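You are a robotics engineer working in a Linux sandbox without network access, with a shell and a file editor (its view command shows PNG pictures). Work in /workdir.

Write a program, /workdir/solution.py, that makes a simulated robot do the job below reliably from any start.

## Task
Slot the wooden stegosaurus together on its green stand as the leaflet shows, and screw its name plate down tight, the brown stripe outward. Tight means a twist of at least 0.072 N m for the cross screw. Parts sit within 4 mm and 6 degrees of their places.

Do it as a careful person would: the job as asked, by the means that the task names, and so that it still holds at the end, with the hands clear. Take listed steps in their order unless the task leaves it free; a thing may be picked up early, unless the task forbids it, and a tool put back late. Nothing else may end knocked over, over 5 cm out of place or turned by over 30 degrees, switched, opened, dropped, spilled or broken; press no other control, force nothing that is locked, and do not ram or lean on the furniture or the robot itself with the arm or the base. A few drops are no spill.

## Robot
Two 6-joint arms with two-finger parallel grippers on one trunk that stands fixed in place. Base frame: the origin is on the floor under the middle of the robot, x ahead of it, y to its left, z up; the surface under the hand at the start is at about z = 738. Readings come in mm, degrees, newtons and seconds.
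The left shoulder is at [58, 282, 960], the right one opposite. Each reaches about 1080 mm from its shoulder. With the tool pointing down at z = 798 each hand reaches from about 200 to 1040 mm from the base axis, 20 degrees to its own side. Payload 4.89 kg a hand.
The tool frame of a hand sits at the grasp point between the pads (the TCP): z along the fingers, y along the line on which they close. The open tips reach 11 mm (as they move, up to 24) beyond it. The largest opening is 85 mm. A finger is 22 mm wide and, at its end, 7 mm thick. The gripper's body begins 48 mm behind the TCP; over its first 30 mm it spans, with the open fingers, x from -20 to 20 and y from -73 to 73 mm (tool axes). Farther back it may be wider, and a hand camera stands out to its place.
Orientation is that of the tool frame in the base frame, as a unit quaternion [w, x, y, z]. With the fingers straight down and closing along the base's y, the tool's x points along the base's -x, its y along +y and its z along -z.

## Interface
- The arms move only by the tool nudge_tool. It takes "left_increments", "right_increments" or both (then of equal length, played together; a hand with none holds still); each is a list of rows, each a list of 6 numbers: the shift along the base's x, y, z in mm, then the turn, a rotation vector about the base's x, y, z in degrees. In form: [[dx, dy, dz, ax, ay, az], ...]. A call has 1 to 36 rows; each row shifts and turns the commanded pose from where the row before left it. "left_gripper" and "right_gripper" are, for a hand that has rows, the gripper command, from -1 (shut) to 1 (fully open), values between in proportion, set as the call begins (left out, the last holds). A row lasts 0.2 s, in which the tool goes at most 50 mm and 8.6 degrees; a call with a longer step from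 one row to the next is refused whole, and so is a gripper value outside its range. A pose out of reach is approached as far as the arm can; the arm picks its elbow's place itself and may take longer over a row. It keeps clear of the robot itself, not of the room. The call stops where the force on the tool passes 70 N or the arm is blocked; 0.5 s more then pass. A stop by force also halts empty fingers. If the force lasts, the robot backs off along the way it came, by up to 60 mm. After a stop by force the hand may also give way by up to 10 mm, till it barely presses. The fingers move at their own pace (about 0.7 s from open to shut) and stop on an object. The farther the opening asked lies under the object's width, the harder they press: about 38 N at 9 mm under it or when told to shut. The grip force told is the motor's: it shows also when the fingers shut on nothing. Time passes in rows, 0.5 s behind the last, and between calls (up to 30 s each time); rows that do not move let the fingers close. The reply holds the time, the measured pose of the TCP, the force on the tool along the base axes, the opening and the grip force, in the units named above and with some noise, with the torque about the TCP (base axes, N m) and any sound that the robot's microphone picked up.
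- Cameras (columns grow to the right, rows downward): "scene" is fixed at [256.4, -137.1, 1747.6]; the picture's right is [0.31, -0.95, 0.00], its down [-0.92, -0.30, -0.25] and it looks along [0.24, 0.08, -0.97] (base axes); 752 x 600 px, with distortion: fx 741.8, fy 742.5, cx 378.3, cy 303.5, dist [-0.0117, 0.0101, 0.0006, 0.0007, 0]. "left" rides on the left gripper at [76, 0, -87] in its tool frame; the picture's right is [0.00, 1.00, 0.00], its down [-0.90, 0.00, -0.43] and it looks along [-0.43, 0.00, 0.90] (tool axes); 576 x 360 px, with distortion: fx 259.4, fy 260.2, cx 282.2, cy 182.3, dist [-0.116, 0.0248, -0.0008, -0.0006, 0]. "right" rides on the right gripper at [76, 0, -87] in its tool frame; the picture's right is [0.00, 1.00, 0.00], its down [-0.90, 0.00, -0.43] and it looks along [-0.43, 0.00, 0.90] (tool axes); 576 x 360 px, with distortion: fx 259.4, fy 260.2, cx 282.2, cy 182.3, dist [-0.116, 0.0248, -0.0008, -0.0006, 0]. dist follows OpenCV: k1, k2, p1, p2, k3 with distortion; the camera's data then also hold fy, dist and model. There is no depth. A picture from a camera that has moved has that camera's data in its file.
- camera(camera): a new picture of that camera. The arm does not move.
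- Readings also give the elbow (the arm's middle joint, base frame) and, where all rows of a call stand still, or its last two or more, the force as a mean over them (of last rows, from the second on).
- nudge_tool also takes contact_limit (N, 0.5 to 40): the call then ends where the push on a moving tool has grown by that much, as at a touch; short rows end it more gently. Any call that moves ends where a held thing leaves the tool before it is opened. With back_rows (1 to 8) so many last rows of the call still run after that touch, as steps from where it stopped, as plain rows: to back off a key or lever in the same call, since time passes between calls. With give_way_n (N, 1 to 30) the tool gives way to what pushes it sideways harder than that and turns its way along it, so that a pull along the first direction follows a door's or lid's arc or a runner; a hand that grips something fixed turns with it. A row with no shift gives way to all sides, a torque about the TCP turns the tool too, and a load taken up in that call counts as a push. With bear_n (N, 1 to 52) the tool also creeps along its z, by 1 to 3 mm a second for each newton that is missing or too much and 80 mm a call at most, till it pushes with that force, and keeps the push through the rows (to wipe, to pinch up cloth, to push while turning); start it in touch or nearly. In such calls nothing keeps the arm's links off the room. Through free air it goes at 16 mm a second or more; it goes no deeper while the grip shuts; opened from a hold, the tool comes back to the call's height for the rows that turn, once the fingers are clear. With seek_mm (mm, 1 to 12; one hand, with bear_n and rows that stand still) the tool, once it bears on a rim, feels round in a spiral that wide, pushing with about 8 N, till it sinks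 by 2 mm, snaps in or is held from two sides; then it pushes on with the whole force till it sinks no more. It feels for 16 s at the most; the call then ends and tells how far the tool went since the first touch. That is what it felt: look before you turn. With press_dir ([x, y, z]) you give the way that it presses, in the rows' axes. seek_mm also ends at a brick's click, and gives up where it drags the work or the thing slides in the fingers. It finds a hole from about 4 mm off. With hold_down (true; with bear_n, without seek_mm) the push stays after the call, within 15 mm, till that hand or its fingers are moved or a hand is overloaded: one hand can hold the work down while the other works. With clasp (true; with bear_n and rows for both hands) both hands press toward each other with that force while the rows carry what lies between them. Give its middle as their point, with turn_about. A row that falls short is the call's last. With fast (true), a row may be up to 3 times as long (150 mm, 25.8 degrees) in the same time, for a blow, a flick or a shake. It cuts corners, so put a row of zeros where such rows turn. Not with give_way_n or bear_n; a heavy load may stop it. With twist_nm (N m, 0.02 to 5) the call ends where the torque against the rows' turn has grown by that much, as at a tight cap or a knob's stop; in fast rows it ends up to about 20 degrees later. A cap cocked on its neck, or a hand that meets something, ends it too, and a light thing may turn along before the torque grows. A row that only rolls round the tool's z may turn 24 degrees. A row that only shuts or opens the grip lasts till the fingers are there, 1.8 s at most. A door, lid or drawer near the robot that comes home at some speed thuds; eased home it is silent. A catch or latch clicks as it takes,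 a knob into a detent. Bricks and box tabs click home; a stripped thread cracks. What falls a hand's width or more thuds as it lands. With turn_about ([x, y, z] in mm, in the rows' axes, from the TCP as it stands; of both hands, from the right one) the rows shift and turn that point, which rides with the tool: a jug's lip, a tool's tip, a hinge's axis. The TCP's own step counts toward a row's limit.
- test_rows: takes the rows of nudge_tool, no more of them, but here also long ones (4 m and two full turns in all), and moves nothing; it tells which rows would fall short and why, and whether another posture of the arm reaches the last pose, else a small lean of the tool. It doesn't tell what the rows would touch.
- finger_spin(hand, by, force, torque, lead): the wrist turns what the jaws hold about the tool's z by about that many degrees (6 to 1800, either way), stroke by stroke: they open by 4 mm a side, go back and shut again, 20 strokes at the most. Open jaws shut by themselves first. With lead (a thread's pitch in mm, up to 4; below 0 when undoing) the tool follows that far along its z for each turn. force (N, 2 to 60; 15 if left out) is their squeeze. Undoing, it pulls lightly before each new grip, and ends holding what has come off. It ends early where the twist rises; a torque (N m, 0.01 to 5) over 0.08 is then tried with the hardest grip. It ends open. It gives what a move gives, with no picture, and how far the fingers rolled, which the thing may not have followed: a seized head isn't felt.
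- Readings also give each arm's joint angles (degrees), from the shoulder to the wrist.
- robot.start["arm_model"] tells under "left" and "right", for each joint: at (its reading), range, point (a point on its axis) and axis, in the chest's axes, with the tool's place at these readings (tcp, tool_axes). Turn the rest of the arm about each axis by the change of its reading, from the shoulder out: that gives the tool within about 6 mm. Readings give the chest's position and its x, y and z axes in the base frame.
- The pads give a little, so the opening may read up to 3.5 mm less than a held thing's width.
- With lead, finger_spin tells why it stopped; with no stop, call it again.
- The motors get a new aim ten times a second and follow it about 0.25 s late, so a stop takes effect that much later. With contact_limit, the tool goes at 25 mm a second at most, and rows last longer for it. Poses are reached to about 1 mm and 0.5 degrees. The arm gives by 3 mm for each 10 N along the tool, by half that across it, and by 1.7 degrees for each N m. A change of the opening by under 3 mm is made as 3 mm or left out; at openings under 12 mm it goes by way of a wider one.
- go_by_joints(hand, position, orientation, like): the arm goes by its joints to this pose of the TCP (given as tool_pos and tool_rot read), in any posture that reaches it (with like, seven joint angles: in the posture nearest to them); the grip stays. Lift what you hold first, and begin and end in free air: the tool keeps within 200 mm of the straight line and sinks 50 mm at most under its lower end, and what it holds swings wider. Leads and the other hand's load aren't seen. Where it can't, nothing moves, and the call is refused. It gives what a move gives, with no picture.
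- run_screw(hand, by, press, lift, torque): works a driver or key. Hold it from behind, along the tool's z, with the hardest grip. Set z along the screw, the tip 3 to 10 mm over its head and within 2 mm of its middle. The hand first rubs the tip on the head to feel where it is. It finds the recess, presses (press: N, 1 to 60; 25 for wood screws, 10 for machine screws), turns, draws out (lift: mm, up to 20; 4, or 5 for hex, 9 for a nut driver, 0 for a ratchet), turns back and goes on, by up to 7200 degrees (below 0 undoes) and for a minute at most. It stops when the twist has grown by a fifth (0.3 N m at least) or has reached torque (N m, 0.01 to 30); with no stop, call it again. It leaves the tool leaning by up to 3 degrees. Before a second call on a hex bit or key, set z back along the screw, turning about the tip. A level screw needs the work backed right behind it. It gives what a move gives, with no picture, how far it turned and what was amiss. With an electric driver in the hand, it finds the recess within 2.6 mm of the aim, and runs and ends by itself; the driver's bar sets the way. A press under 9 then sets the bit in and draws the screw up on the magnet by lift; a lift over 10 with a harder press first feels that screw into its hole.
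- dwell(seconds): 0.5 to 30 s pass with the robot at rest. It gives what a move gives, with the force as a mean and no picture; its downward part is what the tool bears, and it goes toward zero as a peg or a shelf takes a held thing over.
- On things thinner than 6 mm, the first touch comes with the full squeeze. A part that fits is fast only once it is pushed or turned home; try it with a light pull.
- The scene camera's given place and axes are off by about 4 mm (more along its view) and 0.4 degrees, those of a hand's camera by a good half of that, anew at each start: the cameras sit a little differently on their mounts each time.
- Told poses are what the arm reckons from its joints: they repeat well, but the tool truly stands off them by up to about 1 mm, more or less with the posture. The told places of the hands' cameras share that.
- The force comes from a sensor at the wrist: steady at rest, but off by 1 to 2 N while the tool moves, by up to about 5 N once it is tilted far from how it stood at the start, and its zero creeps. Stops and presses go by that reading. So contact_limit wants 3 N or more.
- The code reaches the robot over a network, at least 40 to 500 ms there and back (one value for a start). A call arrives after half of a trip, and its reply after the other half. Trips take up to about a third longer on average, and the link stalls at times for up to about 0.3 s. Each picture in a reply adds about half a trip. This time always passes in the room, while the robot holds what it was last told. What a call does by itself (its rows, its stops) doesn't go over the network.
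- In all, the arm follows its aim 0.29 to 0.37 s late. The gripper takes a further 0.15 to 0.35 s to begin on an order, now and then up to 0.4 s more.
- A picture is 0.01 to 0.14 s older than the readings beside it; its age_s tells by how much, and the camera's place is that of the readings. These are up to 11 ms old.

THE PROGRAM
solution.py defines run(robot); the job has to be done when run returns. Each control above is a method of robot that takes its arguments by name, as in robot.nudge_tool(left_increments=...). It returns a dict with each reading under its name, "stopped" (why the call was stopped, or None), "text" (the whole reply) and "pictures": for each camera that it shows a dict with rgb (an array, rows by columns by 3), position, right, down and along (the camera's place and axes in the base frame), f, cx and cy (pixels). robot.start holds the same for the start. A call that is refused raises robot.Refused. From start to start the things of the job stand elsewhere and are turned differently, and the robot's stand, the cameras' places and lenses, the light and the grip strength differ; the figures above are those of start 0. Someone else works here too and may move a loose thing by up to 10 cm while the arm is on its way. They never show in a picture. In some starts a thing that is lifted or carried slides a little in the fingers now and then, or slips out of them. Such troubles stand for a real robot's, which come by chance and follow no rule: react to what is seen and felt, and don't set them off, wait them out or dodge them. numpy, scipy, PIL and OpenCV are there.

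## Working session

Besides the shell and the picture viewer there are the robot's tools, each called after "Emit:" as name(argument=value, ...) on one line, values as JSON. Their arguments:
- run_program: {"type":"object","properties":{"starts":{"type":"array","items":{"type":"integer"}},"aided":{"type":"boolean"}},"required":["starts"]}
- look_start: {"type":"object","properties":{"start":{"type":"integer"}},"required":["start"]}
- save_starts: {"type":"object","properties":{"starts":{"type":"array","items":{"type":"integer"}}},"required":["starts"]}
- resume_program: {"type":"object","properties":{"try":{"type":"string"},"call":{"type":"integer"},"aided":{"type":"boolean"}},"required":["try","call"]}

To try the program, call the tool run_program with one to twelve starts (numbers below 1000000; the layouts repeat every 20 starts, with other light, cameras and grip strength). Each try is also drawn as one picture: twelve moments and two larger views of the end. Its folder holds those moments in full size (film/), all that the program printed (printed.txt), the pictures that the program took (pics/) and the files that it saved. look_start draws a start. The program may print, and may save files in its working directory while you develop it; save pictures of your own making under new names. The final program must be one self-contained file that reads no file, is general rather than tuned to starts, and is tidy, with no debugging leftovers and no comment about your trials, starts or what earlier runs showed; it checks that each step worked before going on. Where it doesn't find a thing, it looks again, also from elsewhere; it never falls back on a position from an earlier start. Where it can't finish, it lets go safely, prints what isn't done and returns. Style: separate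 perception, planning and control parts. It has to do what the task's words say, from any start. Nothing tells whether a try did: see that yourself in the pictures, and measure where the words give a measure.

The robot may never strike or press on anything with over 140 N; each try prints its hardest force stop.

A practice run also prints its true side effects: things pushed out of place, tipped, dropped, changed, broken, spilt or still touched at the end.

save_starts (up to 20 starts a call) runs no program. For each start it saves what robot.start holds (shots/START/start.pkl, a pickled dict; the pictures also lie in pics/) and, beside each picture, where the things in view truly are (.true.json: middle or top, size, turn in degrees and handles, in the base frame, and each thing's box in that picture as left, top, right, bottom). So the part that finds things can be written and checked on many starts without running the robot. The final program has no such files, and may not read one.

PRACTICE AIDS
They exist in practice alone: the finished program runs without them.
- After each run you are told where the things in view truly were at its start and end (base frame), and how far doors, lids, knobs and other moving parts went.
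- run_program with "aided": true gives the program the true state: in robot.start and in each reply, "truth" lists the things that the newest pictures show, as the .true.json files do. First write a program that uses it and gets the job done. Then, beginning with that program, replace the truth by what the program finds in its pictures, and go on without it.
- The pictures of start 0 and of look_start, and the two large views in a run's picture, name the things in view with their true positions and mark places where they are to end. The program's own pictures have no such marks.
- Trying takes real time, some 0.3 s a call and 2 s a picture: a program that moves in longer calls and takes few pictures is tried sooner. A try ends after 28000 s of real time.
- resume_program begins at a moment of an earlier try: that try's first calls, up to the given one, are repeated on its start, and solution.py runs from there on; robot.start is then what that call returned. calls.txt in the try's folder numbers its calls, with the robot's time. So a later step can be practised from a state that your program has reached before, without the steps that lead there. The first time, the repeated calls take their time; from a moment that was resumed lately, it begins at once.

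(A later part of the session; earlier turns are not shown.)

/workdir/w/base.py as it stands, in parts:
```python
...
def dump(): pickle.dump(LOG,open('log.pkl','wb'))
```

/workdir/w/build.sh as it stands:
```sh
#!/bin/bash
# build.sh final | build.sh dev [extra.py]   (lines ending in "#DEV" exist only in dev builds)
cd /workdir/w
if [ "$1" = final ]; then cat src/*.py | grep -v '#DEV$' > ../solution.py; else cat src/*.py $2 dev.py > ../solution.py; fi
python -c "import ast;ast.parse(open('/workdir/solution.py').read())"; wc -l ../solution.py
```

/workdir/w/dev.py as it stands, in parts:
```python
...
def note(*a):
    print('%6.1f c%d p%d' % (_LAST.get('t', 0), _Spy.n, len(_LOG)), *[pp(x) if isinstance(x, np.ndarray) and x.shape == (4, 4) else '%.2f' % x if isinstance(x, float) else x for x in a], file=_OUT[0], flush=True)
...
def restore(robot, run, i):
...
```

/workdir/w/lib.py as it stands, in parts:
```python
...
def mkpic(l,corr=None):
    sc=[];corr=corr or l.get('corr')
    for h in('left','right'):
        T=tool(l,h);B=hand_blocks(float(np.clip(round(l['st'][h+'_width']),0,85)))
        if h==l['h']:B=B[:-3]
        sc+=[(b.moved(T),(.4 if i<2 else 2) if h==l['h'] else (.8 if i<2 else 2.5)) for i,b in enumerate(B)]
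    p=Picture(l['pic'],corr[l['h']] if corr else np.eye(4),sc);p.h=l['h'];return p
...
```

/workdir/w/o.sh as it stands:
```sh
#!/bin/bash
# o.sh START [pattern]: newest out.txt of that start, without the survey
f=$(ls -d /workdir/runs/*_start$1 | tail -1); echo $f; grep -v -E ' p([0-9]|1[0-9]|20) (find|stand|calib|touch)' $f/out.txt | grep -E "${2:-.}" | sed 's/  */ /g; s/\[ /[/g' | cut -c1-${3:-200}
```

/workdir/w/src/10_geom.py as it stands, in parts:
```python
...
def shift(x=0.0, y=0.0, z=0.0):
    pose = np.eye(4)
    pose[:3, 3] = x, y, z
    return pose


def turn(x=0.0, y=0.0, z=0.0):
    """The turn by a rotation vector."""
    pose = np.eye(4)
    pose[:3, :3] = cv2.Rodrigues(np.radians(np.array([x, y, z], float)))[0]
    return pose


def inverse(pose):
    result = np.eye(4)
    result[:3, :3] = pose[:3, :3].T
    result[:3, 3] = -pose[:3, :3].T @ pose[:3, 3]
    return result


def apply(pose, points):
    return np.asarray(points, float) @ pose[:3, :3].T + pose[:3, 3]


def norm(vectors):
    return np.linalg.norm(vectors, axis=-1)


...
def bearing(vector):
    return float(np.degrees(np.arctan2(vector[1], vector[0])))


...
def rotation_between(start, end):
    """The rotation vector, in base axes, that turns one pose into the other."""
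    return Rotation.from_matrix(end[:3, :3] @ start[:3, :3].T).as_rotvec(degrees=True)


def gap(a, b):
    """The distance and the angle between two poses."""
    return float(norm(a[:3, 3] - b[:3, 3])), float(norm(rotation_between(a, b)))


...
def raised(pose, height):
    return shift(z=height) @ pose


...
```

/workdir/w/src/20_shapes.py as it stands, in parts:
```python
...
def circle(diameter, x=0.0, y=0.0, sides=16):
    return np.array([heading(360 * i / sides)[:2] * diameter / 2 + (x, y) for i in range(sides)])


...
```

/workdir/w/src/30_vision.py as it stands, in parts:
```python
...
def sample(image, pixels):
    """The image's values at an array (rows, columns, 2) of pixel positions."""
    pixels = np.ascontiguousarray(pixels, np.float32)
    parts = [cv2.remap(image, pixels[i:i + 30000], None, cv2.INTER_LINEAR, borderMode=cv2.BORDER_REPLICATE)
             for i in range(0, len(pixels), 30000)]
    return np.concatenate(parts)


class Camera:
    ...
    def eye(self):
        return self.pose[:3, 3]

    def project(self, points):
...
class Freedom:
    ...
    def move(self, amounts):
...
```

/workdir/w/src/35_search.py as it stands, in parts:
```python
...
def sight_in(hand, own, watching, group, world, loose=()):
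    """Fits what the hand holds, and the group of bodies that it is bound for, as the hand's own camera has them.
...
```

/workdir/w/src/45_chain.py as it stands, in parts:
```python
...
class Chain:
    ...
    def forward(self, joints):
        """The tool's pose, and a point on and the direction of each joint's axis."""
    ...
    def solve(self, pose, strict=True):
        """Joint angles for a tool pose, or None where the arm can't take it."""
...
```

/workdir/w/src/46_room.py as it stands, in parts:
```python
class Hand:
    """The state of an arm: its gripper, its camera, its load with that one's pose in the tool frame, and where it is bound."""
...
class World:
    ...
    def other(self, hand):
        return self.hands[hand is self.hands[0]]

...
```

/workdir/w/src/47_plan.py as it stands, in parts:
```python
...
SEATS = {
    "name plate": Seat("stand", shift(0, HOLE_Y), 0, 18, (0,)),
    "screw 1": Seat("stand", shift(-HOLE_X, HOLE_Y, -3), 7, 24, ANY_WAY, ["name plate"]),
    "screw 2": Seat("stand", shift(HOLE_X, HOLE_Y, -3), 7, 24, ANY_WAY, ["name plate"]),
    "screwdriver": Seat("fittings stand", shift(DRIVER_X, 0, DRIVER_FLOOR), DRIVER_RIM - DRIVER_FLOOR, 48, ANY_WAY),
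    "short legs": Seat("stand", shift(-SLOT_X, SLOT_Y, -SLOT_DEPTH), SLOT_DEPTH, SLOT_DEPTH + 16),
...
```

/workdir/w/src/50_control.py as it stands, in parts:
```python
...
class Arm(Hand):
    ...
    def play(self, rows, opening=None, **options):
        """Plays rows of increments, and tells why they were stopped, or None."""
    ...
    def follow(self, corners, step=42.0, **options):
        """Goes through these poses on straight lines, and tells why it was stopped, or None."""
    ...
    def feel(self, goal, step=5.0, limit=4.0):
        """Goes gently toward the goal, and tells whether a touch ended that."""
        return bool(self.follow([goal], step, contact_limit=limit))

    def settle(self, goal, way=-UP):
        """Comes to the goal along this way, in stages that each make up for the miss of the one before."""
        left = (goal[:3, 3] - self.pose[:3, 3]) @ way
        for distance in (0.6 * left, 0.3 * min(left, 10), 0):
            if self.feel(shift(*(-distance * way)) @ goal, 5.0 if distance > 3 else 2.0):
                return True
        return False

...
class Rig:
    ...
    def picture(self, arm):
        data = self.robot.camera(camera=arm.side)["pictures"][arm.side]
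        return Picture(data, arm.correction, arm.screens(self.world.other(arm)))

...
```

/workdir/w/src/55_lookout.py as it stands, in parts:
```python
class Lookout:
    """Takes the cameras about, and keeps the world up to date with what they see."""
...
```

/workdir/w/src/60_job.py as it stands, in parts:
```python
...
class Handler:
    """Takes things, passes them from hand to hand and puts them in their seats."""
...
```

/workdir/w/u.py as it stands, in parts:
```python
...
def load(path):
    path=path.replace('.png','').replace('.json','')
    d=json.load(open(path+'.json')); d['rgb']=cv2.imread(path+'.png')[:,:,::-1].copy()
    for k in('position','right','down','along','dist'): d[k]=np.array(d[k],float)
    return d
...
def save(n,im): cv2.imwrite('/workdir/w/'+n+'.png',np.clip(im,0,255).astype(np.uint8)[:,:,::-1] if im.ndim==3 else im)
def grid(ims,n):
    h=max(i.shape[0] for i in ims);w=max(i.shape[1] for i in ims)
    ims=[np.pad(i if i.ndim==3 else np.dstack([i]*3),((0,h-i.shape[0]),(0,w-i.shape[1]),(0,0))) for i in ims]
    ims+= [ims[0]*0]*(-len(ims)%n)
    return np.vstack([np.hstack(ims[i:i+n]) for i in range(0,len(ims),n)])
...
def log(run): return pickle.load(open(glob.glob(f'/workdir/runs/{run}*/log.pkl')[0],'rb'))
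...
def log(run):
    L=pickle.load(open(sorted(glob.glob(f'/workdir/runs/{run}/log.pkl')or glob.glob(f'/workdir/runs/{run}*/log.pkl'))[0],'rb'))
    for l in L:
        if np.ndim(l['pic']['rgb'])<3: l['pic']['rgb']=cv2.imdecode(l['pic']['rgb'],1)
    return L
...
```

View /workdir/w/a.png

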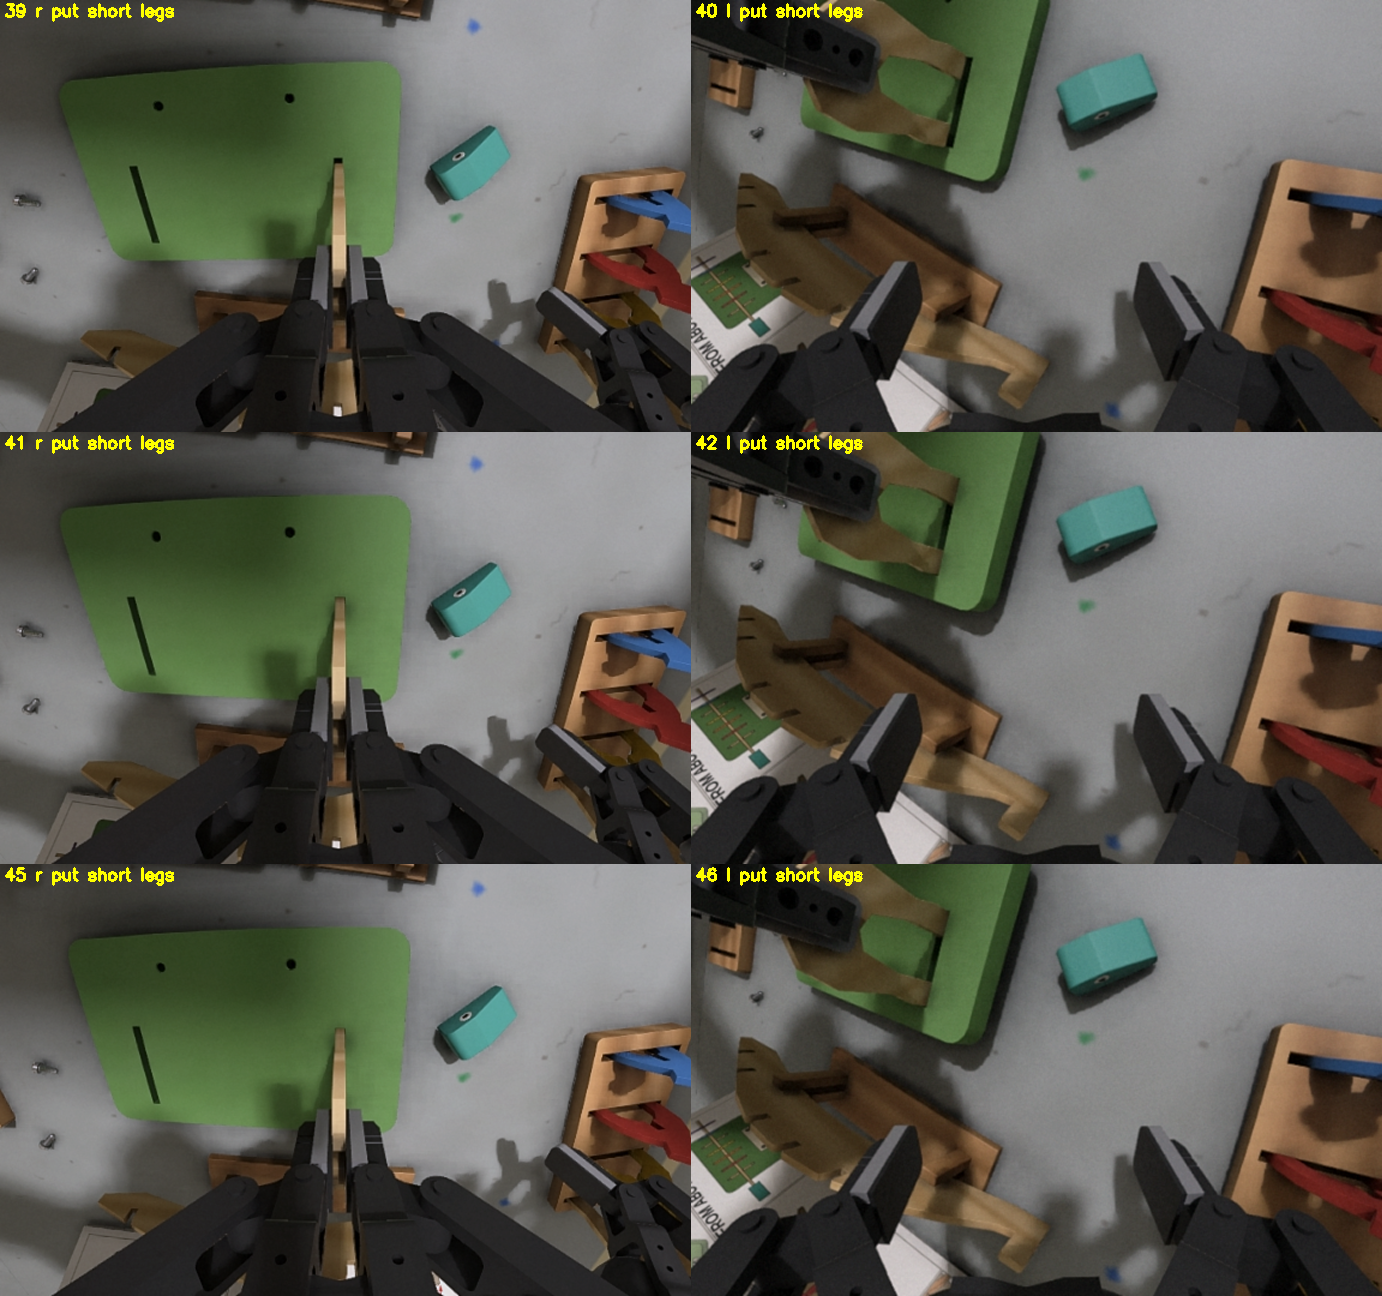

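```bash
cd /workdir/w && cat > t19.py <<'E'
from lib import *
L=log('018_start6')
ims=[]
for i in (20,21,23,26):
    l=L[i];p=mkpic(l);T=l['bodies']['short legs']
    a=np.arange(-35,35,.1);b=np.arange(30,-12,-.1)
    side=np.sign(apply(inverse(T),p.eye)[0])
    P=apply(T,np.dstack([np.full((len(b),len(a)),2.5*side),*np.meshgrid(a,b)]))
    im=np.clip(sample(p.rgb,p.project(P))*1.6,0,255).astype(np.uint8)
    for y in(-27,-13,13,27): im[::6,int((y+35)*10)]=255
    im[300,::6]=255
    if l['h']=='left': ims.append(im)
for i in (2,3,12,13,22,24):
    l=L[i];p=mkpic(l,L[22]['corr']);T=L[22]['bodies']['stand']
    a=np.arange(-35,35,.1);b=np.arange(-7,7,.1)
    A,B=np.meshgrid(a,b)
    P=apply(T,np.dstack([B+64,A+17,0*A]))
    im=np.clip(sample(p.rgb,p.project(P))*1.6,0,255).astype(np.uint8)
    g=im[:,:,1].astype(float)
    for prof in (g[:,200:500].mean(1),g[60:80].mean(0)):
        hi=(prof[:10].mean()+prof[-10:].mean())/2;d=np.gradient(cv2.GaussianBlur(prof[:,None],(0,0),2)[:,0]);print(i,(d.argmax()-d.argmin())*.1,end=' | ')
    print(norm(p.eye-T[:3,3]))
    ims.append(im)
save('a',np.vstack([np.hstack(ims[:2]),grid(ims[-6:],2)]))
E
python t19.py; python - <<'E'
import json,glob
d=json.load(open(glob.glob('/workdir/shots/6/pics/*scene*.true.json')[0]))
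for t in (d if isinstance(d,list) else d.get('things',d)): print(t)
E
```

```text
2 5.2 | 2 54.2 | 248.10164900842634
3 5.1000000000000005 | 3 54.800000000000004 | 248.94018458909127
12 5.5 | 12 55.6 | 249.45186730168092
13 5.300000000000001 | 13 54.900000000000006 | 249.1590730661621
22 5.4 | 22 54.900000000000006 | 211.08261883624303
24 5.4 | 24 55.7 | 201.67434461592904
{'name': 'dinosaur stand', 'centre': [439.0, -73.0, 749.0], 'size': [200.0, 122.0, 16.0], 'yaw': -86.0, 'tilt': 0, 'foot_top_z': [741.0, 757.0], 'box': [329, 255, 491, 356]}
{'name': 'short leg frame', 'centre': [509.0, -323.0, 787.0], 'size': [5.0, 54.0, 84.0], 'yaw': 6.0, 'tilt': 0, 'foot_top_z': [745.0, 829.0], 'box': [578, 233, 635, 260]}
{'name': 'tall leg frame', 'centre': [550.0, 232.0, 795.0], 'size': [5.0, 54.0, 101.0], 'yaw': 12.0, 'tilt': 0, 'foot_top_z': [745.0, 846.0], 'box': [144, 186, 201, 224]}
{'name': 'red rib', 'centre': [460.0, 212.0, 784.0], 'size': [5.0, 52.0, 78.0], 'yaw': 12.0, 'tilt': 0, 'foot_top_z': [745.0, 823.0], 'box': [166, 264, 210, 289]}
{'name': 'orange rib', 'centre': [463.0, -327.0, 794.0], 'size': [5.0, 58.0, 98.0], 'yaw': 6.0, 'tilt': 0, 'foot_top_z': [745.0, 843.0], 'box': [583, 265, 636, 293]}
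{'name': 'yellow rib', 'centre': [505.0, 222.0, 789.0], 'size': [5.0, 58.0, 89.0], 'yaw': 12.0, 'tilt': 0, 'foot_top_z': [745.0, 834.0], 'box': [158, 226, 208, 256]}
{'name': 'blue rib', 'centre': [416.0, 202.0, 777.0], 'size': [5.0, 44.0, 64.0], 'yaw': 12.0, 'tilt': 0, 'foot_top_z': [745.0, 809.0], 'box': [174, 304, 212, 322]}
{'name': 'tail spike piece', 'centre': [418.0, -332.0, 769.0], 'size': [5.0, 54.0, 48.0], 'yaw': 6.0, 'tilt': 0, 'foot_top_z': [745.0, 793.0], 'box': [600, 312, 644, 327]}
{'name': 'dinosaur backbone', 'centre': [560.0, -40.0, 793.0], 'size': [297.0, 5.0, 80.0], 'yaw': -90.0, 'tilt': 0, 'foot_top_z': [753.0, 833.0], 'box': [269, 189, 501, 215]}
{'name': 'dinosaur head', 'centre': [408.0, 76.0, 752.0], 'size': [46.0, 22.0, 23.0], 'yaw': -47.0, 'tilt': 0, 'foot_top_z': [741.0, 764.0], 'box': [273, 307, 312, 345]}
{'name': 'name plate', 'centre': [308.0, -10.0, 763.0], 'size': [96.0, 22.0, 4.0], 'yaw': -92.0, 'tilt': 0, 'foot_top_z': [761.0, 765.0], 'box': [318, 393, 398, 415]}
{'name': 'cross screw', 'centre': [467.0, -234.0, 744.0], 'size': [9.0, 9.0, 16.0], 'yaw': 23.0, 'tilt': 78, 'foot_top_z': [737.0, 751.0], 'box': [526, 285, 539, 292]}
{'name': 'cross screw', 'centre': [537.0, -257.0, 744.0], 'size': [9.0, 9.0, 16.0], 'yaw': 137.0, 'tilt': 77, 'foot_top_z': [738.0, 751.0], 'box': [543, 232, 555, 243]}
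{'name': 'backbone rest', 'centre': [560.0, -26.0, 771.0], 'size': [170.0, 50.0, 61.0], 'yaw': -90.0, 'tilt': 0, 'foot_top_z': [741.0, 802.0], 'box': [310, 204, 439, 238]}
{'name': 'slotted stand', 'centre': [483.0, 217.0, 748.0], 'size': [74.0, 168.0, 14.0], 'yaw': -78.0, 'tilt': 0, 'foot_top_z': [741.0, 755.0], 'box': [151, 203, 225, 336]}
{'name': 'stegosaurus leaflet', 'centre': [737.0, -47.0, 873.0], 'size': [420.0, 193.0, 265.0], 'yaw': -90.0, 'tilt': 0, 'foot_top_z': [741.0, 1006.0], 'box': [216, -2, 536, 164]}
```

View /workdir/w/a.png

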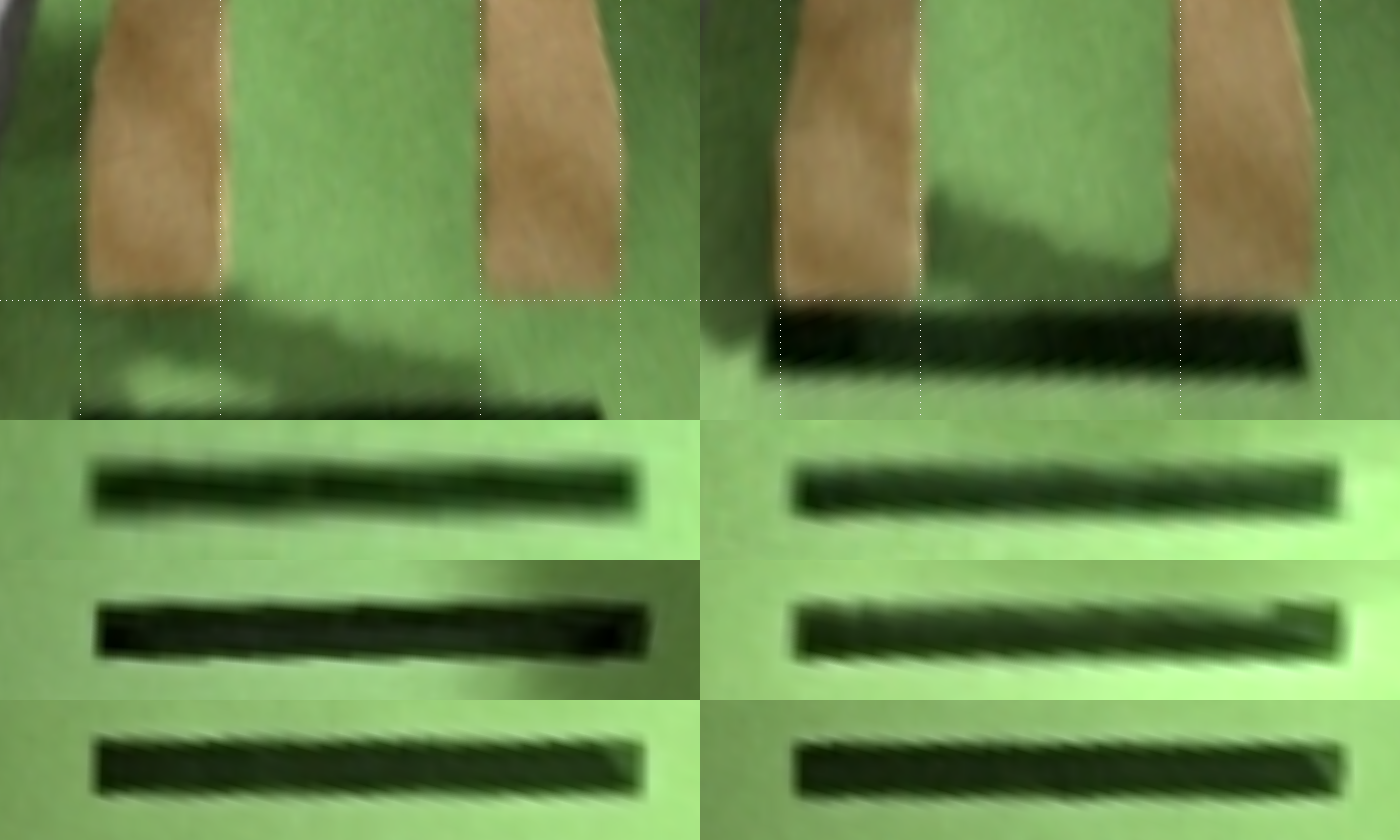

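```bash
cd /workdir/w && cat > x_ins.py <<'E'


def about(point, x=0, y=0, z=0):
    return shift(*point) @ turn(z=z) @ turn(y=y) @ turn(x=x) @ shift(*-np.array(point, float))

def trial(H, arm, seat, place, beta, err):
    w = H.world; base = w.bodies['stand']; other = w.other(arm)
    def tool(local=np.eye(4)): return base.pose @ place @ shift(z=seat.depth) @ local @ inverse(arm.hold)
    def rel(): return inverse(base.pose @ place @ shift(z=seat.depth)) @ arm.pose @ arm.hold
    arm.move(raised(arm.pose, 9 - rel()[2, 3]), step=4)
    b0, h0 = base.pose, arm.hold
    base.pose = shift(*base.pose[:2, 3], w.table + 16) @ turn(z=bearing(base.pose[:3, 0]))
    s = sight_in(arm, [H.rig.picture(arm)], [H.rig.picture(other)], [base], w)
    note('   after last: stand', inverse(b0) @ base.pose, 'hold', inverse(h0) @ arm.hold, np.array(s))
    E = shift(err[0], err[1]) @ turn(z=err[2]); z = []
    sx = -np.sign(apply(inverse(base.pose @ place), other.pose[:3, 3])[0]); sy = -sx
    C = (2.5 * sx, 27 * sy, 0)
    def L(dx, dy, dz, a, b): return tool(E @ shift(sx * dx, sy * dy, dz) @ about(C, -sy * a, sx * b))
    def corner(): return apply(rel(), C) - C
    arm.move(L(-1.5, -2, 6, 4, beta)); arm.settle(L(-1.5, -2, 1, 4, beta))
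    arm.feel(L(-1.5, -2, -4, 4, beta), 0.7, 3); c = corner(); h = c[2]
    note('touch', c, arm.force)
    P = [(-1, -0.5, h, 4, beta), (-0.5, 1.3, h, 4, beta), (-0.5, 1.3, h, 2, beta), (-0.5, 1.3, h, 0, beta), (-0.5, 1.3, h, 0, beta), (0.5, 1.3, h - .2, 0, beta), (1.5, 1.3, h - .3, 0, beta), (2.5, 1.3, h - .4, 0, beta)]
    P += [(2.5 + s, 1.3, h - .4 - s, 0, beta * (1 - s)) for s in np.linspace(0, 1, 9)[1:]]
    st = arm.follow([L(*p) for p in P])
    note('rolled', st, corner(), arm.force, arm.torque)
    t = arm.feel(raised(arm.pose, -2), 1, 3)
    note('TRIAL', beta, err, t, rel(), arm.force, arm.torque)

def run(robot):
    rig = restore(robot, '018_start6', 24); w = rig.world; look = Lookout(rig); H = Handler(rig, look)
    rg = np.random.default_rng(1); arm = rig.arms[1]; seat = SEATS['short legs']
    place = min(seat.poses, key=lambda p: gap(w.bodies['stand'].pose @ p, arm.load.pose)[1])
    for i in range(10):
        trial(H, arm, seat, place, 20, rg.uniform(-1, 1, 3) * (0.7, 0.7, 0.4) * (i > 1))
E
./build.sh dev x_ins.py
```

```text
2043 ../solution.py
```

Emit:
resume_program(try="018_start6", call=75, aided=true)

```text
start 6: the program ran to its end; ended at 322 s after 101 calls; force stops 0; side effects: dino leg short is still touched; picture: runs/019_start6/film.png
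truly, at the start (base frame, mm): dinosaur stand middle [439.0, -73.0, 749.0], turned -86.0 degrees; short leg frame middle [509.0, -323.0, 787.0], turned 6.0 degrees; tall leg frame middle [550.0, 232.0, 795.0], turned 12.0 degrees; red rib middle [460.0, 212.0, 784.0], turned 12.0 degrees; orange rib middle [463.0, -327.0, 794.0], turned 6.0 degrees; yellow rib middle [505.0, 222.0, 789.0], turned 12.0 degrees; blue rib middle [416.0, 202.0, 777.0], turned 12.0 degrees; tail spike piece middle [418.0, -332.0, 769.0], turned 6.0 degrees; dinosaur backbone middle [560.0, -40.0, 793.0], turned -90.0 degrees; dinosaur head middle [408.0, 76.0, 752.0], turned -47.0 degrees; name plate middle [308.0, -10.0, 763.0], turned -92.0 degrees; cross screw middle [467.0, -234.0, 744.0], turned 23.0 degrees; cross screw middle [537.0, -257.0, 744.0], turned 137.0 degrees; backbone rest middle [560.0, -26.0, 771.0], turned -90.0 degrees; slotted stand middle [483.0, 217.0, 748.0], turned -78.0 degrees; stegosaurus leaflet middle [737.0, -47.0, 873.0], turned -90.0 degrees
truly, at the end (base frame, mm): dinosaur stand middle [416.0, -82.0, 749.0], turned -84.0 degrees; short leg frame middle [426.0, -23.0, 799.0], turned 96.0 degrees; tall leg frame middle [550.0, 232.0, 795.0], turned 12.0 degrees; red rib middle [460.0, 212.0, 784.0], turned 12.0 degrees; orange rib middle [463.0, -327.0, 794.0], turned 6.0 degrees; yellow rib middle [505.0, 222.0, 789.0], turned 12.0 degrees; blue rib middle [416.0, 202.0, 777.0], turned 12.0 degrees; dinosaur backbone middle [560.0, -40.0, 793.0], turned -90.0 degrees; dinosaur head middle [408.0, 76.0, 752.0], turned -47.0 degrees; name plate middle [308.0, -10.0, 763.0], turned -92.0 degrees; cross screw middle [467.0, -234.0, 744.0], turned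 23.0 degrees; cross screw middle [537.0, -257.0, 744.0], turned 137.0 degrees; slotted stand middle [483.0, 217.0, 748.0], turned -78.0 degrees; backbone rest middle [560.0, -26.0, 771.0], turned -90.0 degrees; fittings stand middle [304.0, -106.0, 759.0], turned -92.0 degrees; stubby screwdriver middle [300.0, -214.0, 793.0], turned 84.0 degrees
```

```bash
cd /workdir/w && ls /workdir/runs | tail -2; ./o.sh 6 'touch|roll|TRIAL|after|Err|rror' | head -70
```

```text
018_start6
019_start6
/workdir/runs/019_start6
 157.6 c4 p2 after last: stand [0.12 -0.04 0.54 | 0.01 0.05 -0.00] hold [-0.32 -0.37 0.47 | -0.10 0.09 0.37] [0.76 0.74]
 171.3 c10 p2 rolled None [-3.02 1.43 -2.89] [0.2 -1.2 1.2] [0.08 -0.18 -0.01]
 172.8 c11 p2 TRIAL 20 [0. 0. -0.] False [-2.81 1.12 -4.49 | -0.42 -0.07 -0.06] [0. -0.3 2.8] [0.02 -0.11 0.02]
 174.7 c14 p4 after last: stand [0.22 -3.13 2.23 | 0.02 -0.15 -0.25] hold [0.34 1.77 -0.63 | 0.28 -0.16 -0.22] [0.63 0.37]
 188.8 c20 p4 rolled None [-1.61 1.55 -7.06] [0.4 -1.4 0.3] [-0.04 0.02 0. ]
 190.6 c21 p4 TRIAL 20 [0. -0. -0.] True [-1.56 1.43 -7.81 | -0.25 -0.95 -0.25] [-0.1 -0.7 -1.7] [0.08 -0.01 0.02]
 192.7 c24 p6 after last: stand [3.67 -3.16 -1.65 | -0.01 -0.05 -0.08] hold [0.02 0.79 1.25 | 0.28 0.01 -0.11] [0.59 0.34]
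 205.6 c30 p6 rolled None [-0.45 2.72 -1.59] [0. -1.2 0.2] [0.14 -0.03 -0.01]
 207.5 c31 p6 TRIAL 20 [0.46 -0.13 0.04] True [-0.27 2.62 -2.93 | 0.23 -1.45 0.18] [-0.3 -1.2 -1.5] [0.14 -0.04 -0.02]
 209.2 c34 p8 after last: stand [-1.85 -2.04 1.38 | -0.00 0.03 0.21] hold [0.06 -0.77 -0.74 | -0.35 0.01 -0.10] [0.65 0.41]
 222.2 c40 p8 rolled None [-4.28 1.78 -4.06] [-0.3 -0.5 0.5] [0.01 0.02 0.01]
 223.7 c41 p8 TRIAL 20 [-0.66 0.35 0.03] False [-3.92 1.50 -5.41 | -0.20 -0.38 0.20] [0.3 -0.6 2.2] [0.11 0. 0. ]
 225.7 c44 p10 after last: stand [2.24 -1.37 -2.03 | -0.04 0.09 0.44] hold [-0.22 -1.47 -0.19 | -0.36 -0.07 0.42] [0.78 0.77]
 238.7 c50 p10 rolled None [-2.28 1.82 -0. ] [-1.5 0.9 7.2] [0.16 -0.01 0.03]
 240.0 c51 p10 TRIAL 20 [-0.24 0.4 -0.16] True [-2.18 1.93 0.14 | -0.26 -0.48 0.19] [0. -0.3 0. ] [0.06 -0.02 0. ]
 241.7 c54 p12 after last: stand [-0.16 -2.28 0.12 | 0.01 0.02 0.99] hold [0.46 0.37 0.29 | 0.14 -0.35 -0.05] [0.75 0.77]
 254.7 c60 p12 rolled None [-2.97 0.09 0.05] [-1.9 0.3 8.1] [0.19 -0.09 0. ]
 256.0 c61 p12 TRIAL 20 [-0.07 -0.51 -0.08] True [-2.91 0.36 0.09 | 0.04 -0.12 0.07] [-0.1 -0.3 0. ] [0.06 -0.06 -0.01]
 257.7 c64 p14 after last: stand [-0.11 -0.95 -0.03 | 0.01 0.02 0.29] hold [0.40 -0.09 -0.16 | -0.02 -0.13 -0.31] [0.75 0.76]
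 270.6 c70 p14 rolled None [-4.66 0.98 -3.36] [0.1 -1.4 0.2] [0.04 -0.03 -0.05]
 272.2 c71 p14 TRIAL 20 [-0.42 -0.33 0.2 ] False [-4.33 0.95 -4.37 | -0.20 -0.21 0.04] [0.1 -0.5 1.9] [0. 0.01 -0.01]
 274.1 c74 p16 after last: stand [2.06 -2.01 1.80 | -0.01 -0.05 0.13] hold [-0.43 0.79 0.51 | 0.21 0.30 0.09] [0.64 0.45]
 287.4 c80 p16 rolled None [-2.38 0.78 -2.66] [0.3 1.2 6.9] [0.06 0.08 0.01]
 288.8 c81 p16 TRIAL 20 [-0.31 -0.02 0.38] True [-1.74 0.25 -2.81 | -0.04 -0.64 0.58] [0.8 0.2 -0.1] [0.12 0.03 0.01]
 290.5 c84 p18 after last: stand [1.89 -4.15 -1.82 | -0.02 0.04 0.24] hold [0.14 3.00 0.57 | 2.82 -0.10 -0.02] [0.74 0.78]
 303.3 c90 p18 rolled None [-3.26 1.94 -2.35] [0.6 -1.2 -0.2] [0. 0. 0.]
 304.9 c91 p18 TRIAL 20 [0.65 0.31 0.03] False [-3.21 1.92 -3.79 | 0.28 0.02 -0.24] [0.2 -0.3 2.2] [0.01 0. -0.01]
 306.8 c94 p20 after last: stand [1.58 -3.93 1.68 | 0.03 -0.15 0.01] hold [-0.15 0.06 0.30 | -0.02 0.05 0.07] [0.66 0.47]
 320.7 c100 p20 rolled None [-3.8 0.94 -0.63] [0.5 0.3 3.3] [0.07 -0.13 0. ]
 322.0 c101 p20 TRIAL 20 [-0.31 -0.48 0.38] True [-4.05 1.37 -0.72 | -0.03 0.17 0.15] [0.1 0. 0.7] [0.01 -0.08 -0.01]
```

```bash
cd /workdir/w && sed -i 's/(find|stand|calib|touch)/(find|stand |calib|touch [0-9])/' o.sh; ./o.sh 6 'touch|>'
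```

```text
/workdir/runs/019_start6
 167.1 c9 p2 touch [1.48 -1.91 -1.59] [-0.1 -1.1 -0.3]
 184.6 c19 p4 touch [0.85 -1.36 -4.09] [0.7 -0.6 3.1]
 201.5 c29 p6 touch [0.96 -2.51 0.52] [0. -1.4 1.4]
 218.1 c39 p8 touch [1.07 -1.45 -2.88] [-0.6 -1.3 0. ]
 234.5 c49 p10 touch [0.91 -1.19 -1.66] [-0.1 -1.2 0.6]
 250.5 c59 p12 touch [2.38 -1.97 -1.22] [0. -1.4 0.2]
 266.5 c69 p14 touch [0.78 -1.87 -2.02] [-0.1 -0.1 0.1]
 283.2 c79 p16 touch [1.75 -2.32 -4.13] [-0.5 -2. -0.4]
 299.1 c89 p18 touch [2.22 -2.12 -0.99] [-0.5 -1.1 0.7]
 316.5 c99 p20 touch [0.5 -2.39 -1.71] [0. -0.4 0.3]
```

```bash
cd /workdir/w && cat > x_arm.py <<'E'


def run(robot):
    rig = restore(robot, '018_start6', 24); w = rig.world
    rg = np.random.default_rng(1); arm = rig.arms[1]; D = []
    home = raised(arm.pose, 40); arm.move(home)
    for kind in ('one', 'slow', 'tiny', 'limit', 'zero'):
        for i in range(40 if kind != 'zero' else 6):
            a = arm.pose
            goal = home @ shift(*rg.uniform(-4, 4, 3)) @ turn(*rg.uniform(-2, 2, 3))
            if kind == 'tiny': goal = a @ shift(*rg.uniform(-1, 1, 3)) @ turn(*rg.uniform(-.3, .3, 3))
            if kind == 'zero': goal = a
            row = np.r_[goal[:3, 3] - a[:3, 3], rotation_between(a, goal)]
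            if kind == 'slow': arm.play([row / 6] * 6 + [row * 0] * 4)
            elif kind == 'limit': arm.play([row / 3] * 3, contact_limit=5)
            else: arm.play([row])
            D.append((kind, a, goal, arm.pose, _LAST['right_joint angles'], *[arm.chain.solve(p, False) for p in (a, goal, arm.pose)]))
    pickle.dump(D, open('arm.pkl', 'wb'))
E
./build.sh dev x_arm.py
```

```text
2026 ../solution.py
```

Emit:
resume_program(try="018_start6", call=75)

```text
start 6: the program ran to its end; ended at 435 s after 168 calls; force stops 0; side effects: dino leg short is still touched; picture: runs/020_start6/film.png
truly, at the start (base frame, mm): dinosaur stand middle [439.0, -73.0, 749.0], turned -86.0 degrees; short leg frame middle [509.0, -323.0, 787.0], turned 6.0 degrees; tall leg frame middle [550.0, 232.0, 795.0], turned 12.0 degrees; red rib middle [460.0, 212.0, 784.0], turned 12.0 degrees; orange rib middle [463.0, -327.0, 794.0], turned 6.0 degrees; yellow rib middle [505.0, 222.0, 789.0], turned 12.0 degrees; blue rib middle [416.0, 202.0, 777.0], turned 12.0 degrees; tail spike piece middle [418.0, -332.0, 769.0], turned 6.0 degrees; dinosaur backbone middle [560.0, -40.0, 793.0], turned -90.0 degrees; dinosaur head middle [408.0, 76.0, 752.0], turned -47.0 degrees; name plate middle [308.0, -10.0, 763.0], turned -92.0 degrees; cross screw middle [467.0, -234.0, 744.0], turned 23.0 degrees; cross screw middle [537.0, -257.0, 744.0], turned 137.0 degrees; backbone rest middle [560.0, -26.0, 771.0], turned -90.0 degrees; slotted stand middle [483.0, 217.0, 748.0], turned -78.0 degrees; stegosaurus leaflet middle [737.0, -47.0, 873.0], turned -90.0 degrees
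truly, at the end (base frame, mm): dinosaur stand middle [439.0, -73.0, 749.0], turned -86.0 degrees; short leg frame middle [448.0, -12.0, 849.0], turned 92.0 degrees; tall leg frame middle [550.0, 232.0, 795.0], turned 12.0 degrees; red rib middle [460.0, 212.0, 784.0], turned 12.0 degrees; orange rib middle [463.0, -327.0, 794.0], turned 6.0 degrees; yellow rib middle [505.0, 222.0, 789.0], turned 12.0 degrees; blue rib middle [416.0, 202.0, 777.0], turned 12.0 degrees; tail spike piece middle [418.0, -332.0, 769.0], turned 6.0 degrees; dinosaur backbone middle [560.0, -40.0, 793.0], turned -90.0 degrees; dinosaur head middle [408.0, 76.0, 752.0], turned -47.0 degrees; name plate middle [308.0, -10.0, 763.0], turned -92.0 degrees; cross screw middle [467.0, -234.0, 744.0], turned 23.0 degrees; cross screw middle [537.0, -257.0, 744.0], turned 137.0 degrees; slotted stand middle [483.0, 217.0, 748.0], turned -78.0 degrees; backbone rest middle [560.0, -26.0, 771.0], turned -90.0 degrees; fittings stand middle [304.0, -106.0, 759.0], turned -92.0 degrees
```

```bash
cd /workdir/w && cat > t20.py <<'E'
from lib import *
D=pickle.load(open('/workdir/runs/020_start6/arm.pkl','rb'));st=pickle.load(open('/workdir/runs/018_start6/start.pkl','rb'))
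H=Hand('right',st);c=H.chain
def dq(a,b):
    T,P,A=c.forward(c.solve(a,False));J=np.c_[np.radians(np.cross(A,T[:3,3]-P)),A].T
    return np.linalg.solve(J,np.r_[b[:3,3]-a[:3,3],rotation_between(a,b)])
im=np.full((4*220,6*260,3),255,np.uint8)
for r,kind in enumerate(('one','slow','tiny','limit','zero')):
    d=[x for x in D if x[0]==kind];C=np.array([dq(x[1],x[2]) for x in d]);E=np.array([dq(x[2],x[3]) for x in d])
    X=np.array([np.r_[x[3][:3,3]-x[2][:3,3],rotation_between(x[2],x[3])] for x in d])
    print(kind,'cart mean',X.mean(0),'sd',X.std(0));print('   joint*100 mean',E.mean(0)*100,'lag',(E*np.sign(C)).mean(0)*100,'res',(E-np.sign(C)*(E*np.sign(C)).mean(0)).std(0)*100)
    if r<4:
      for j in range(6):
        sx=120/np.abs(C[:,j]).max();sy=100/np.abs(E[:,j]).max()
        cv2.line(im,(j*260+5,r*220+110),(j*260+255,r*220+110),(180,)*3);cv2.line(im,(j*260+130,r*220+5),(j*260+130,r*220+215),(180,)*3)
        cv2.putText(im,'%s j%d %.2f/%.3f'%(kind,j+1,120/sx,100/sy),(j*260,r*220+12),0,.45,(0,0,0))
        for u,v in zip(C[:,j],E[:,j]): cv2.circle(im,(int(j*260+130+u*sx),int(r*220+110-v*sy)),2,(200,0,0),-1)
save('a',im)
E
python t20.py
```

```text
one cart mean [ 0.01  0.   -0.02  0.01  0.    0.01] sd [0.43 0.36 0.47 0.2  0.25 0.21]
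   joint*100 mean [-0.2   0.02  0.33  0.77 -0.45 -0.88] lag [-1.07 -0.19  1.64  0.8  -1.92 -7.78] res [10.93 10.61 17.97 29.54 24.87 24.17]
slow cart mean [-0.03  0.02 -0.01  0.01 -0.    0.  ] sd [0.33 0.36 0.57 0.24 0.23 0.17]
   joint*100 mean [ 0.13 -0.41  1.    1.53 -0.5  -0.31] lag [ -1.9   -2.88 -12.43 -18.99  -1.23  -5.85] res [10.97  8.98 17.75 34.08 22.37 20.02]
tiny cart mean [ 0.01  0.01  0.01 -0.01 -0.   -0.01] sd [0.37 0.41 0.52 0.25 0.2  0.24]
   joint*100 mean [ 0.41  0.1  -0.41 -0.32  0.87  1.44] lag [ -1.88  -2.25  -7.09 -13.89  -1.01   7.34] res [11.27  9.5  19.87 31.52 23.85 25.41]
limit cart mean [ 0.    0.    0.02 -0.    0.   -0.  ] sd [0.33 0.4  0.45 0.13 0.22 0.2 ]
   joint*100 mean [ 0.05  0.04 -0.59 -1.05  0.09  0.02] lag [ 1.81  1.98  0.31 -2.33  2.64 -4.04] res [ 7.41  8.1  16.87 30.33 15.01 18.69]
zero cart mean [-0.02  0.   -0.03  0.    0.    0.  ] sd [0.04 0.   0.07 0.   0.   0.  ]
   joint*100 mean [ 0.09  0.13  0.41  0.54 -0.    0.09] lag [0. 0. 0. 0. 0. 0.] res [0.21 0.3  0.91 1.2  0.01 0.21]
```

View /workdir/w/a.png

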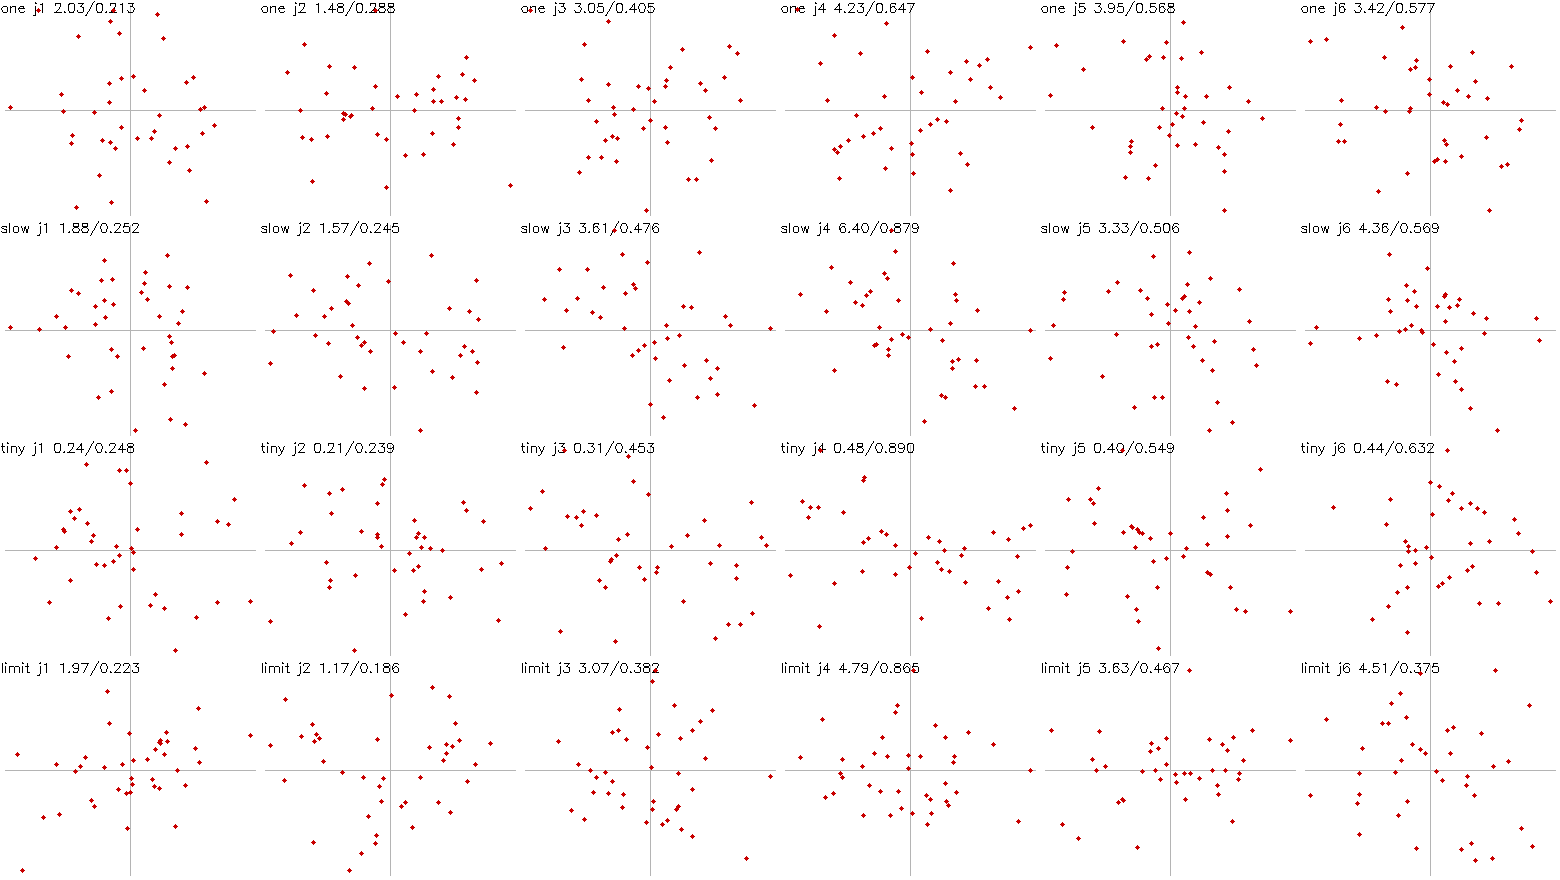

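```bash
cd /workdir/w && cat > t20.py <<'E'
from lib import *
D=pickle.load(open('/workdir/runs/020_start6/arm.pkl','rb'));st=pickle.load(open('/workdir/runs/018_start6/start.pkl','rb'))
H=Hand('right',st);c=H.chain
def Jac(a):
    T,P,A=c.forward(c.solve(a,False));return np.c_[np.radians(np.cross(A,T[:3,3]-P)),A].T
def tw(a,b): return np.r_[b[:3,3]-a[:3,3],rotation_between(a,b)]
N=np.cumsum([tw(x[2],x[3]) for x in D],0);print(N.mean(0));N-=N.mean(0)
S=np.array([tw(x[1],x[2]) for x in D]);J=Jac(D[0][1]);K=np.array([x[0] for x in D])
print(np.c_[S,N][[*range(0,6),*range(40,46),*range(80,90),*range(157,166)]])
im=np.full((6*170,6*260,3),255,np.uint8)
for r,(kind,M) in enumerate([(k,np.linalg.inv(J)) for k in ('one','slow','tiny','limit')]+[(k,np.eye(6)) for k in ('one','slow')]):
    m=K==kind;C=S[m]@M.T;E=N[m]@M.T
    print(kind,'mean',N[m].mean(0),'sd',N[m].std(0),'ac',(N[m][1:]*N[m][:-1]).mean(0)/N[m].var(0))
    for j in range(6):
        sx=120/np.abs(C[:,j]).max();sy=75/np.abs(E[:,j]).max()
        cv2.line(im,(j*260+5,r*170+85),(j*260+255,r*170+85),(180,)*3);cv2.line(im,(j*260+130,r*170+5),(j*260+130,r*170+165),(180,)*3)
        cv2.putText(im,'%s %d %.2f/%.3f'%(kind,j+1,120/sx,75/sy),(j*260,r*170+12),0,.45,(0,0,0))
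        for u,v in zip(C[:,j],E[:,j]): cv2.circle(im,(int(j*260+130+u*sx),int(r*170+85-v*sy)),2,(200,0,0),-1)
save('a',im)
E
python t20.py
```

```text
[-0.44  1.05 -0.64  0.28 -0.28  0.24]
[[-0.26  3.8   2.23 -1.73 -0.89  0.32 -0.21 -0.85  0.21  0.    0.08  0.03]
 [-1.56 -4.73 -2.78  3.25  2.25 -0.74 -0.25 -1.22 -0.21 -0.13  0.14 -0.27]
 [ 3.79  3.71  2.36 -1.38 -2.66  0.83  0.16 -1.13  0.83 -0.02 -0.12  0.03]
 [ 0.9  -4.22 -4.61  0.49  1.71 -2.6  -0.14 -1.11 -0.06  0.13  0.03 -0.11]
 [-6.02  3.21  2.58 -0.06 -1.44  0.18 -0.02 -0.92 -0.14  0.1   0.44 -0.3 ]
 [ 3.8  -4.78 -0.58 -2.07  1.28  0.39 -0.12 -0.74  0.44 -0.03  0.03 -0.12]
 [ 6.94 -3.37  5.04  1.38 -2.75 -1.1   0.71 -1.07  0.2  -0.27  0.35 -0.09]
 [-1.17 -2.09 -5.42 -0.11  1.33  1.05  0.78 -0.98 -0.88 -0.2  -0.05 -0.12]
 [-1.54  4.53  5.74  1.21 -1.84 -0.14  0.82 -0.71 -0.02 -0.28  0.01  0.04]
 [ 1.81 -2.31 -3.31 -2.02  0.94  0.06  0.4  -0.5  -0.61 -0.04  0.01  0.08]
 [-4.22 -3.38  3.58 -0.72  1.69 -1.33  0.53 -0.82 -0.09  0.14 -0.12  0.12]
 [ 5.21  3.33 -2.52  0.3  -1.15  1.01  0.42 -0.65 -0.26 -0.23  0.12  0.05]
 [ 1.01 -0.6   0.36 -0.01 -0.08 -0.23 -0.42  0.6  -0.15  0.33  0.09 -0.02]
 [-0.61  0.3   0.17  0.3  -0.17 -0.15 -0.11  0.3  -0.41 -0.07 -0.31  0.13]
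 [ 0.29 -0.32 -0.44  0.1   0.12 -0.02 -0.3   0.62  0.13 -0.17 -0.32  0.15]
 [ 0.73 -0.1  -0.07  0.03  0.06  0.   -0.03  0.71  0.09 -0.2  -0.38  0.14]
 [ 0.29  0.94 -0.91 -0.27 -0.29 -0.21 -0.12  0.88  0.1   0.07 -0.21  0.35]
 [-0.58 -0.05  0.54  0.23  0.27 -0.14  0.46  0.93 -0.54 -0.16 -0.35  0.04]
 [ 0.7  -0.84  0.83  0.28 -0.22 -0.2  -0.33  0.57 -0.28  0.15 -0.22  0.13]
 [ 0.08  0.74  0.26 -0.02  0.25  0.17 -0.42 -0.17 -0.44  0.17 -0.47 -0.04]
 [-0.78  0.79 -0.24 -0.29  0.13 -0.2  -0.64  0.04 -0.09 -0.13 -0.16  0.16]
 [-0.62 -0.36 -0.39  0.17 -0.08  0.07 -0.12  0.39  0.09  0.27 -0.06  0.09]
 [ 1.66 -6.87  0.44 -0.97 -1.15  2.68 -0.73 -0.16  0.23 -0.05 -0.11 -0.12]
 [ 1.09  5.37  4.21 -0.56  1.08 -2.59  0.18  0.07 -0.08 -0.1  -0.08 -0.17]
 [-2.79 -4.39  2.8  -0.41  0.25  0.05 -0.03  0.36  0.62 -0.16  0.11 -0.22]
 [ 0.    0.    0.    0.    0.    0.   -0.13  0.36  0.42 -0.16  0.11 -0.22]
 [ 0.    0.    0.    0.    0.    0.   -0.13  0.36  0.42 -0.16  0.11 -0.22]
 [ 0.    0.    0.    0.    0.    0.   -0.13  0.36  0.42 -0.16  0.11 -0.22]
 [ 0.    0.    0.    0.    0.    0.   -0.13  0.36  0.42 -0.16  0.11 -0.22]
 [ 0.    0.    0.    0.    0.    0.   -0.13  0.36  0.42 -0.16  0.11 -0.22]
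 [ 0.    0.    0.    0.    0.    0.   -0.13  0.36  0.42 -0.16  0.11 -0.22]]
one mean [ 0.27 -1.    0.13 -0.04  0.16 -0.09] sd [0.35 0.24 0.31 0.14 0.16 0.14] ac [ 0.84 17.91  0.05  0.07  0.7   0.33]
slow mean [ 0.36  0.19 -0.27 -0.03  0.06  0.02] sd [0.4  0.65 0.38 0.19 0.16 0.16] ac [1.45 0.92 0.38 0.13 0.03 0.41]
tiny mean [-0.35  0.37 -0.07  0.06 -0.17  0.07] sd [0.3  0.3  0.33 0.17 0.18 0.17] ac [ 1.6   1.67 -0.16  0.05  1.29  0.24]
limit mean [-0.27  0.38  0.16  0.03 -0.06  0.03] sd [0.25 0.34 0.4  0.12 0.16 0.15] ac [1.3  1.59 0.51 0.43 0.26 0.16]
one mean [ 0.27 -1.    0.13 -0.04  0.16 -0.09] sd [0.35 0.24 0.31 0.14 0.16 0.14] ac [ 0.84 17.91  0.05  0.07  0.7   0.33]
slow mean [ 0.36  0.19 -0.27 -0.03  0.06  0.02] sd [0.4  0.65 0.38 0.19 0.16 0.16] ac [1.45 0.92 0.38 0.13 0.03 0.41]
```

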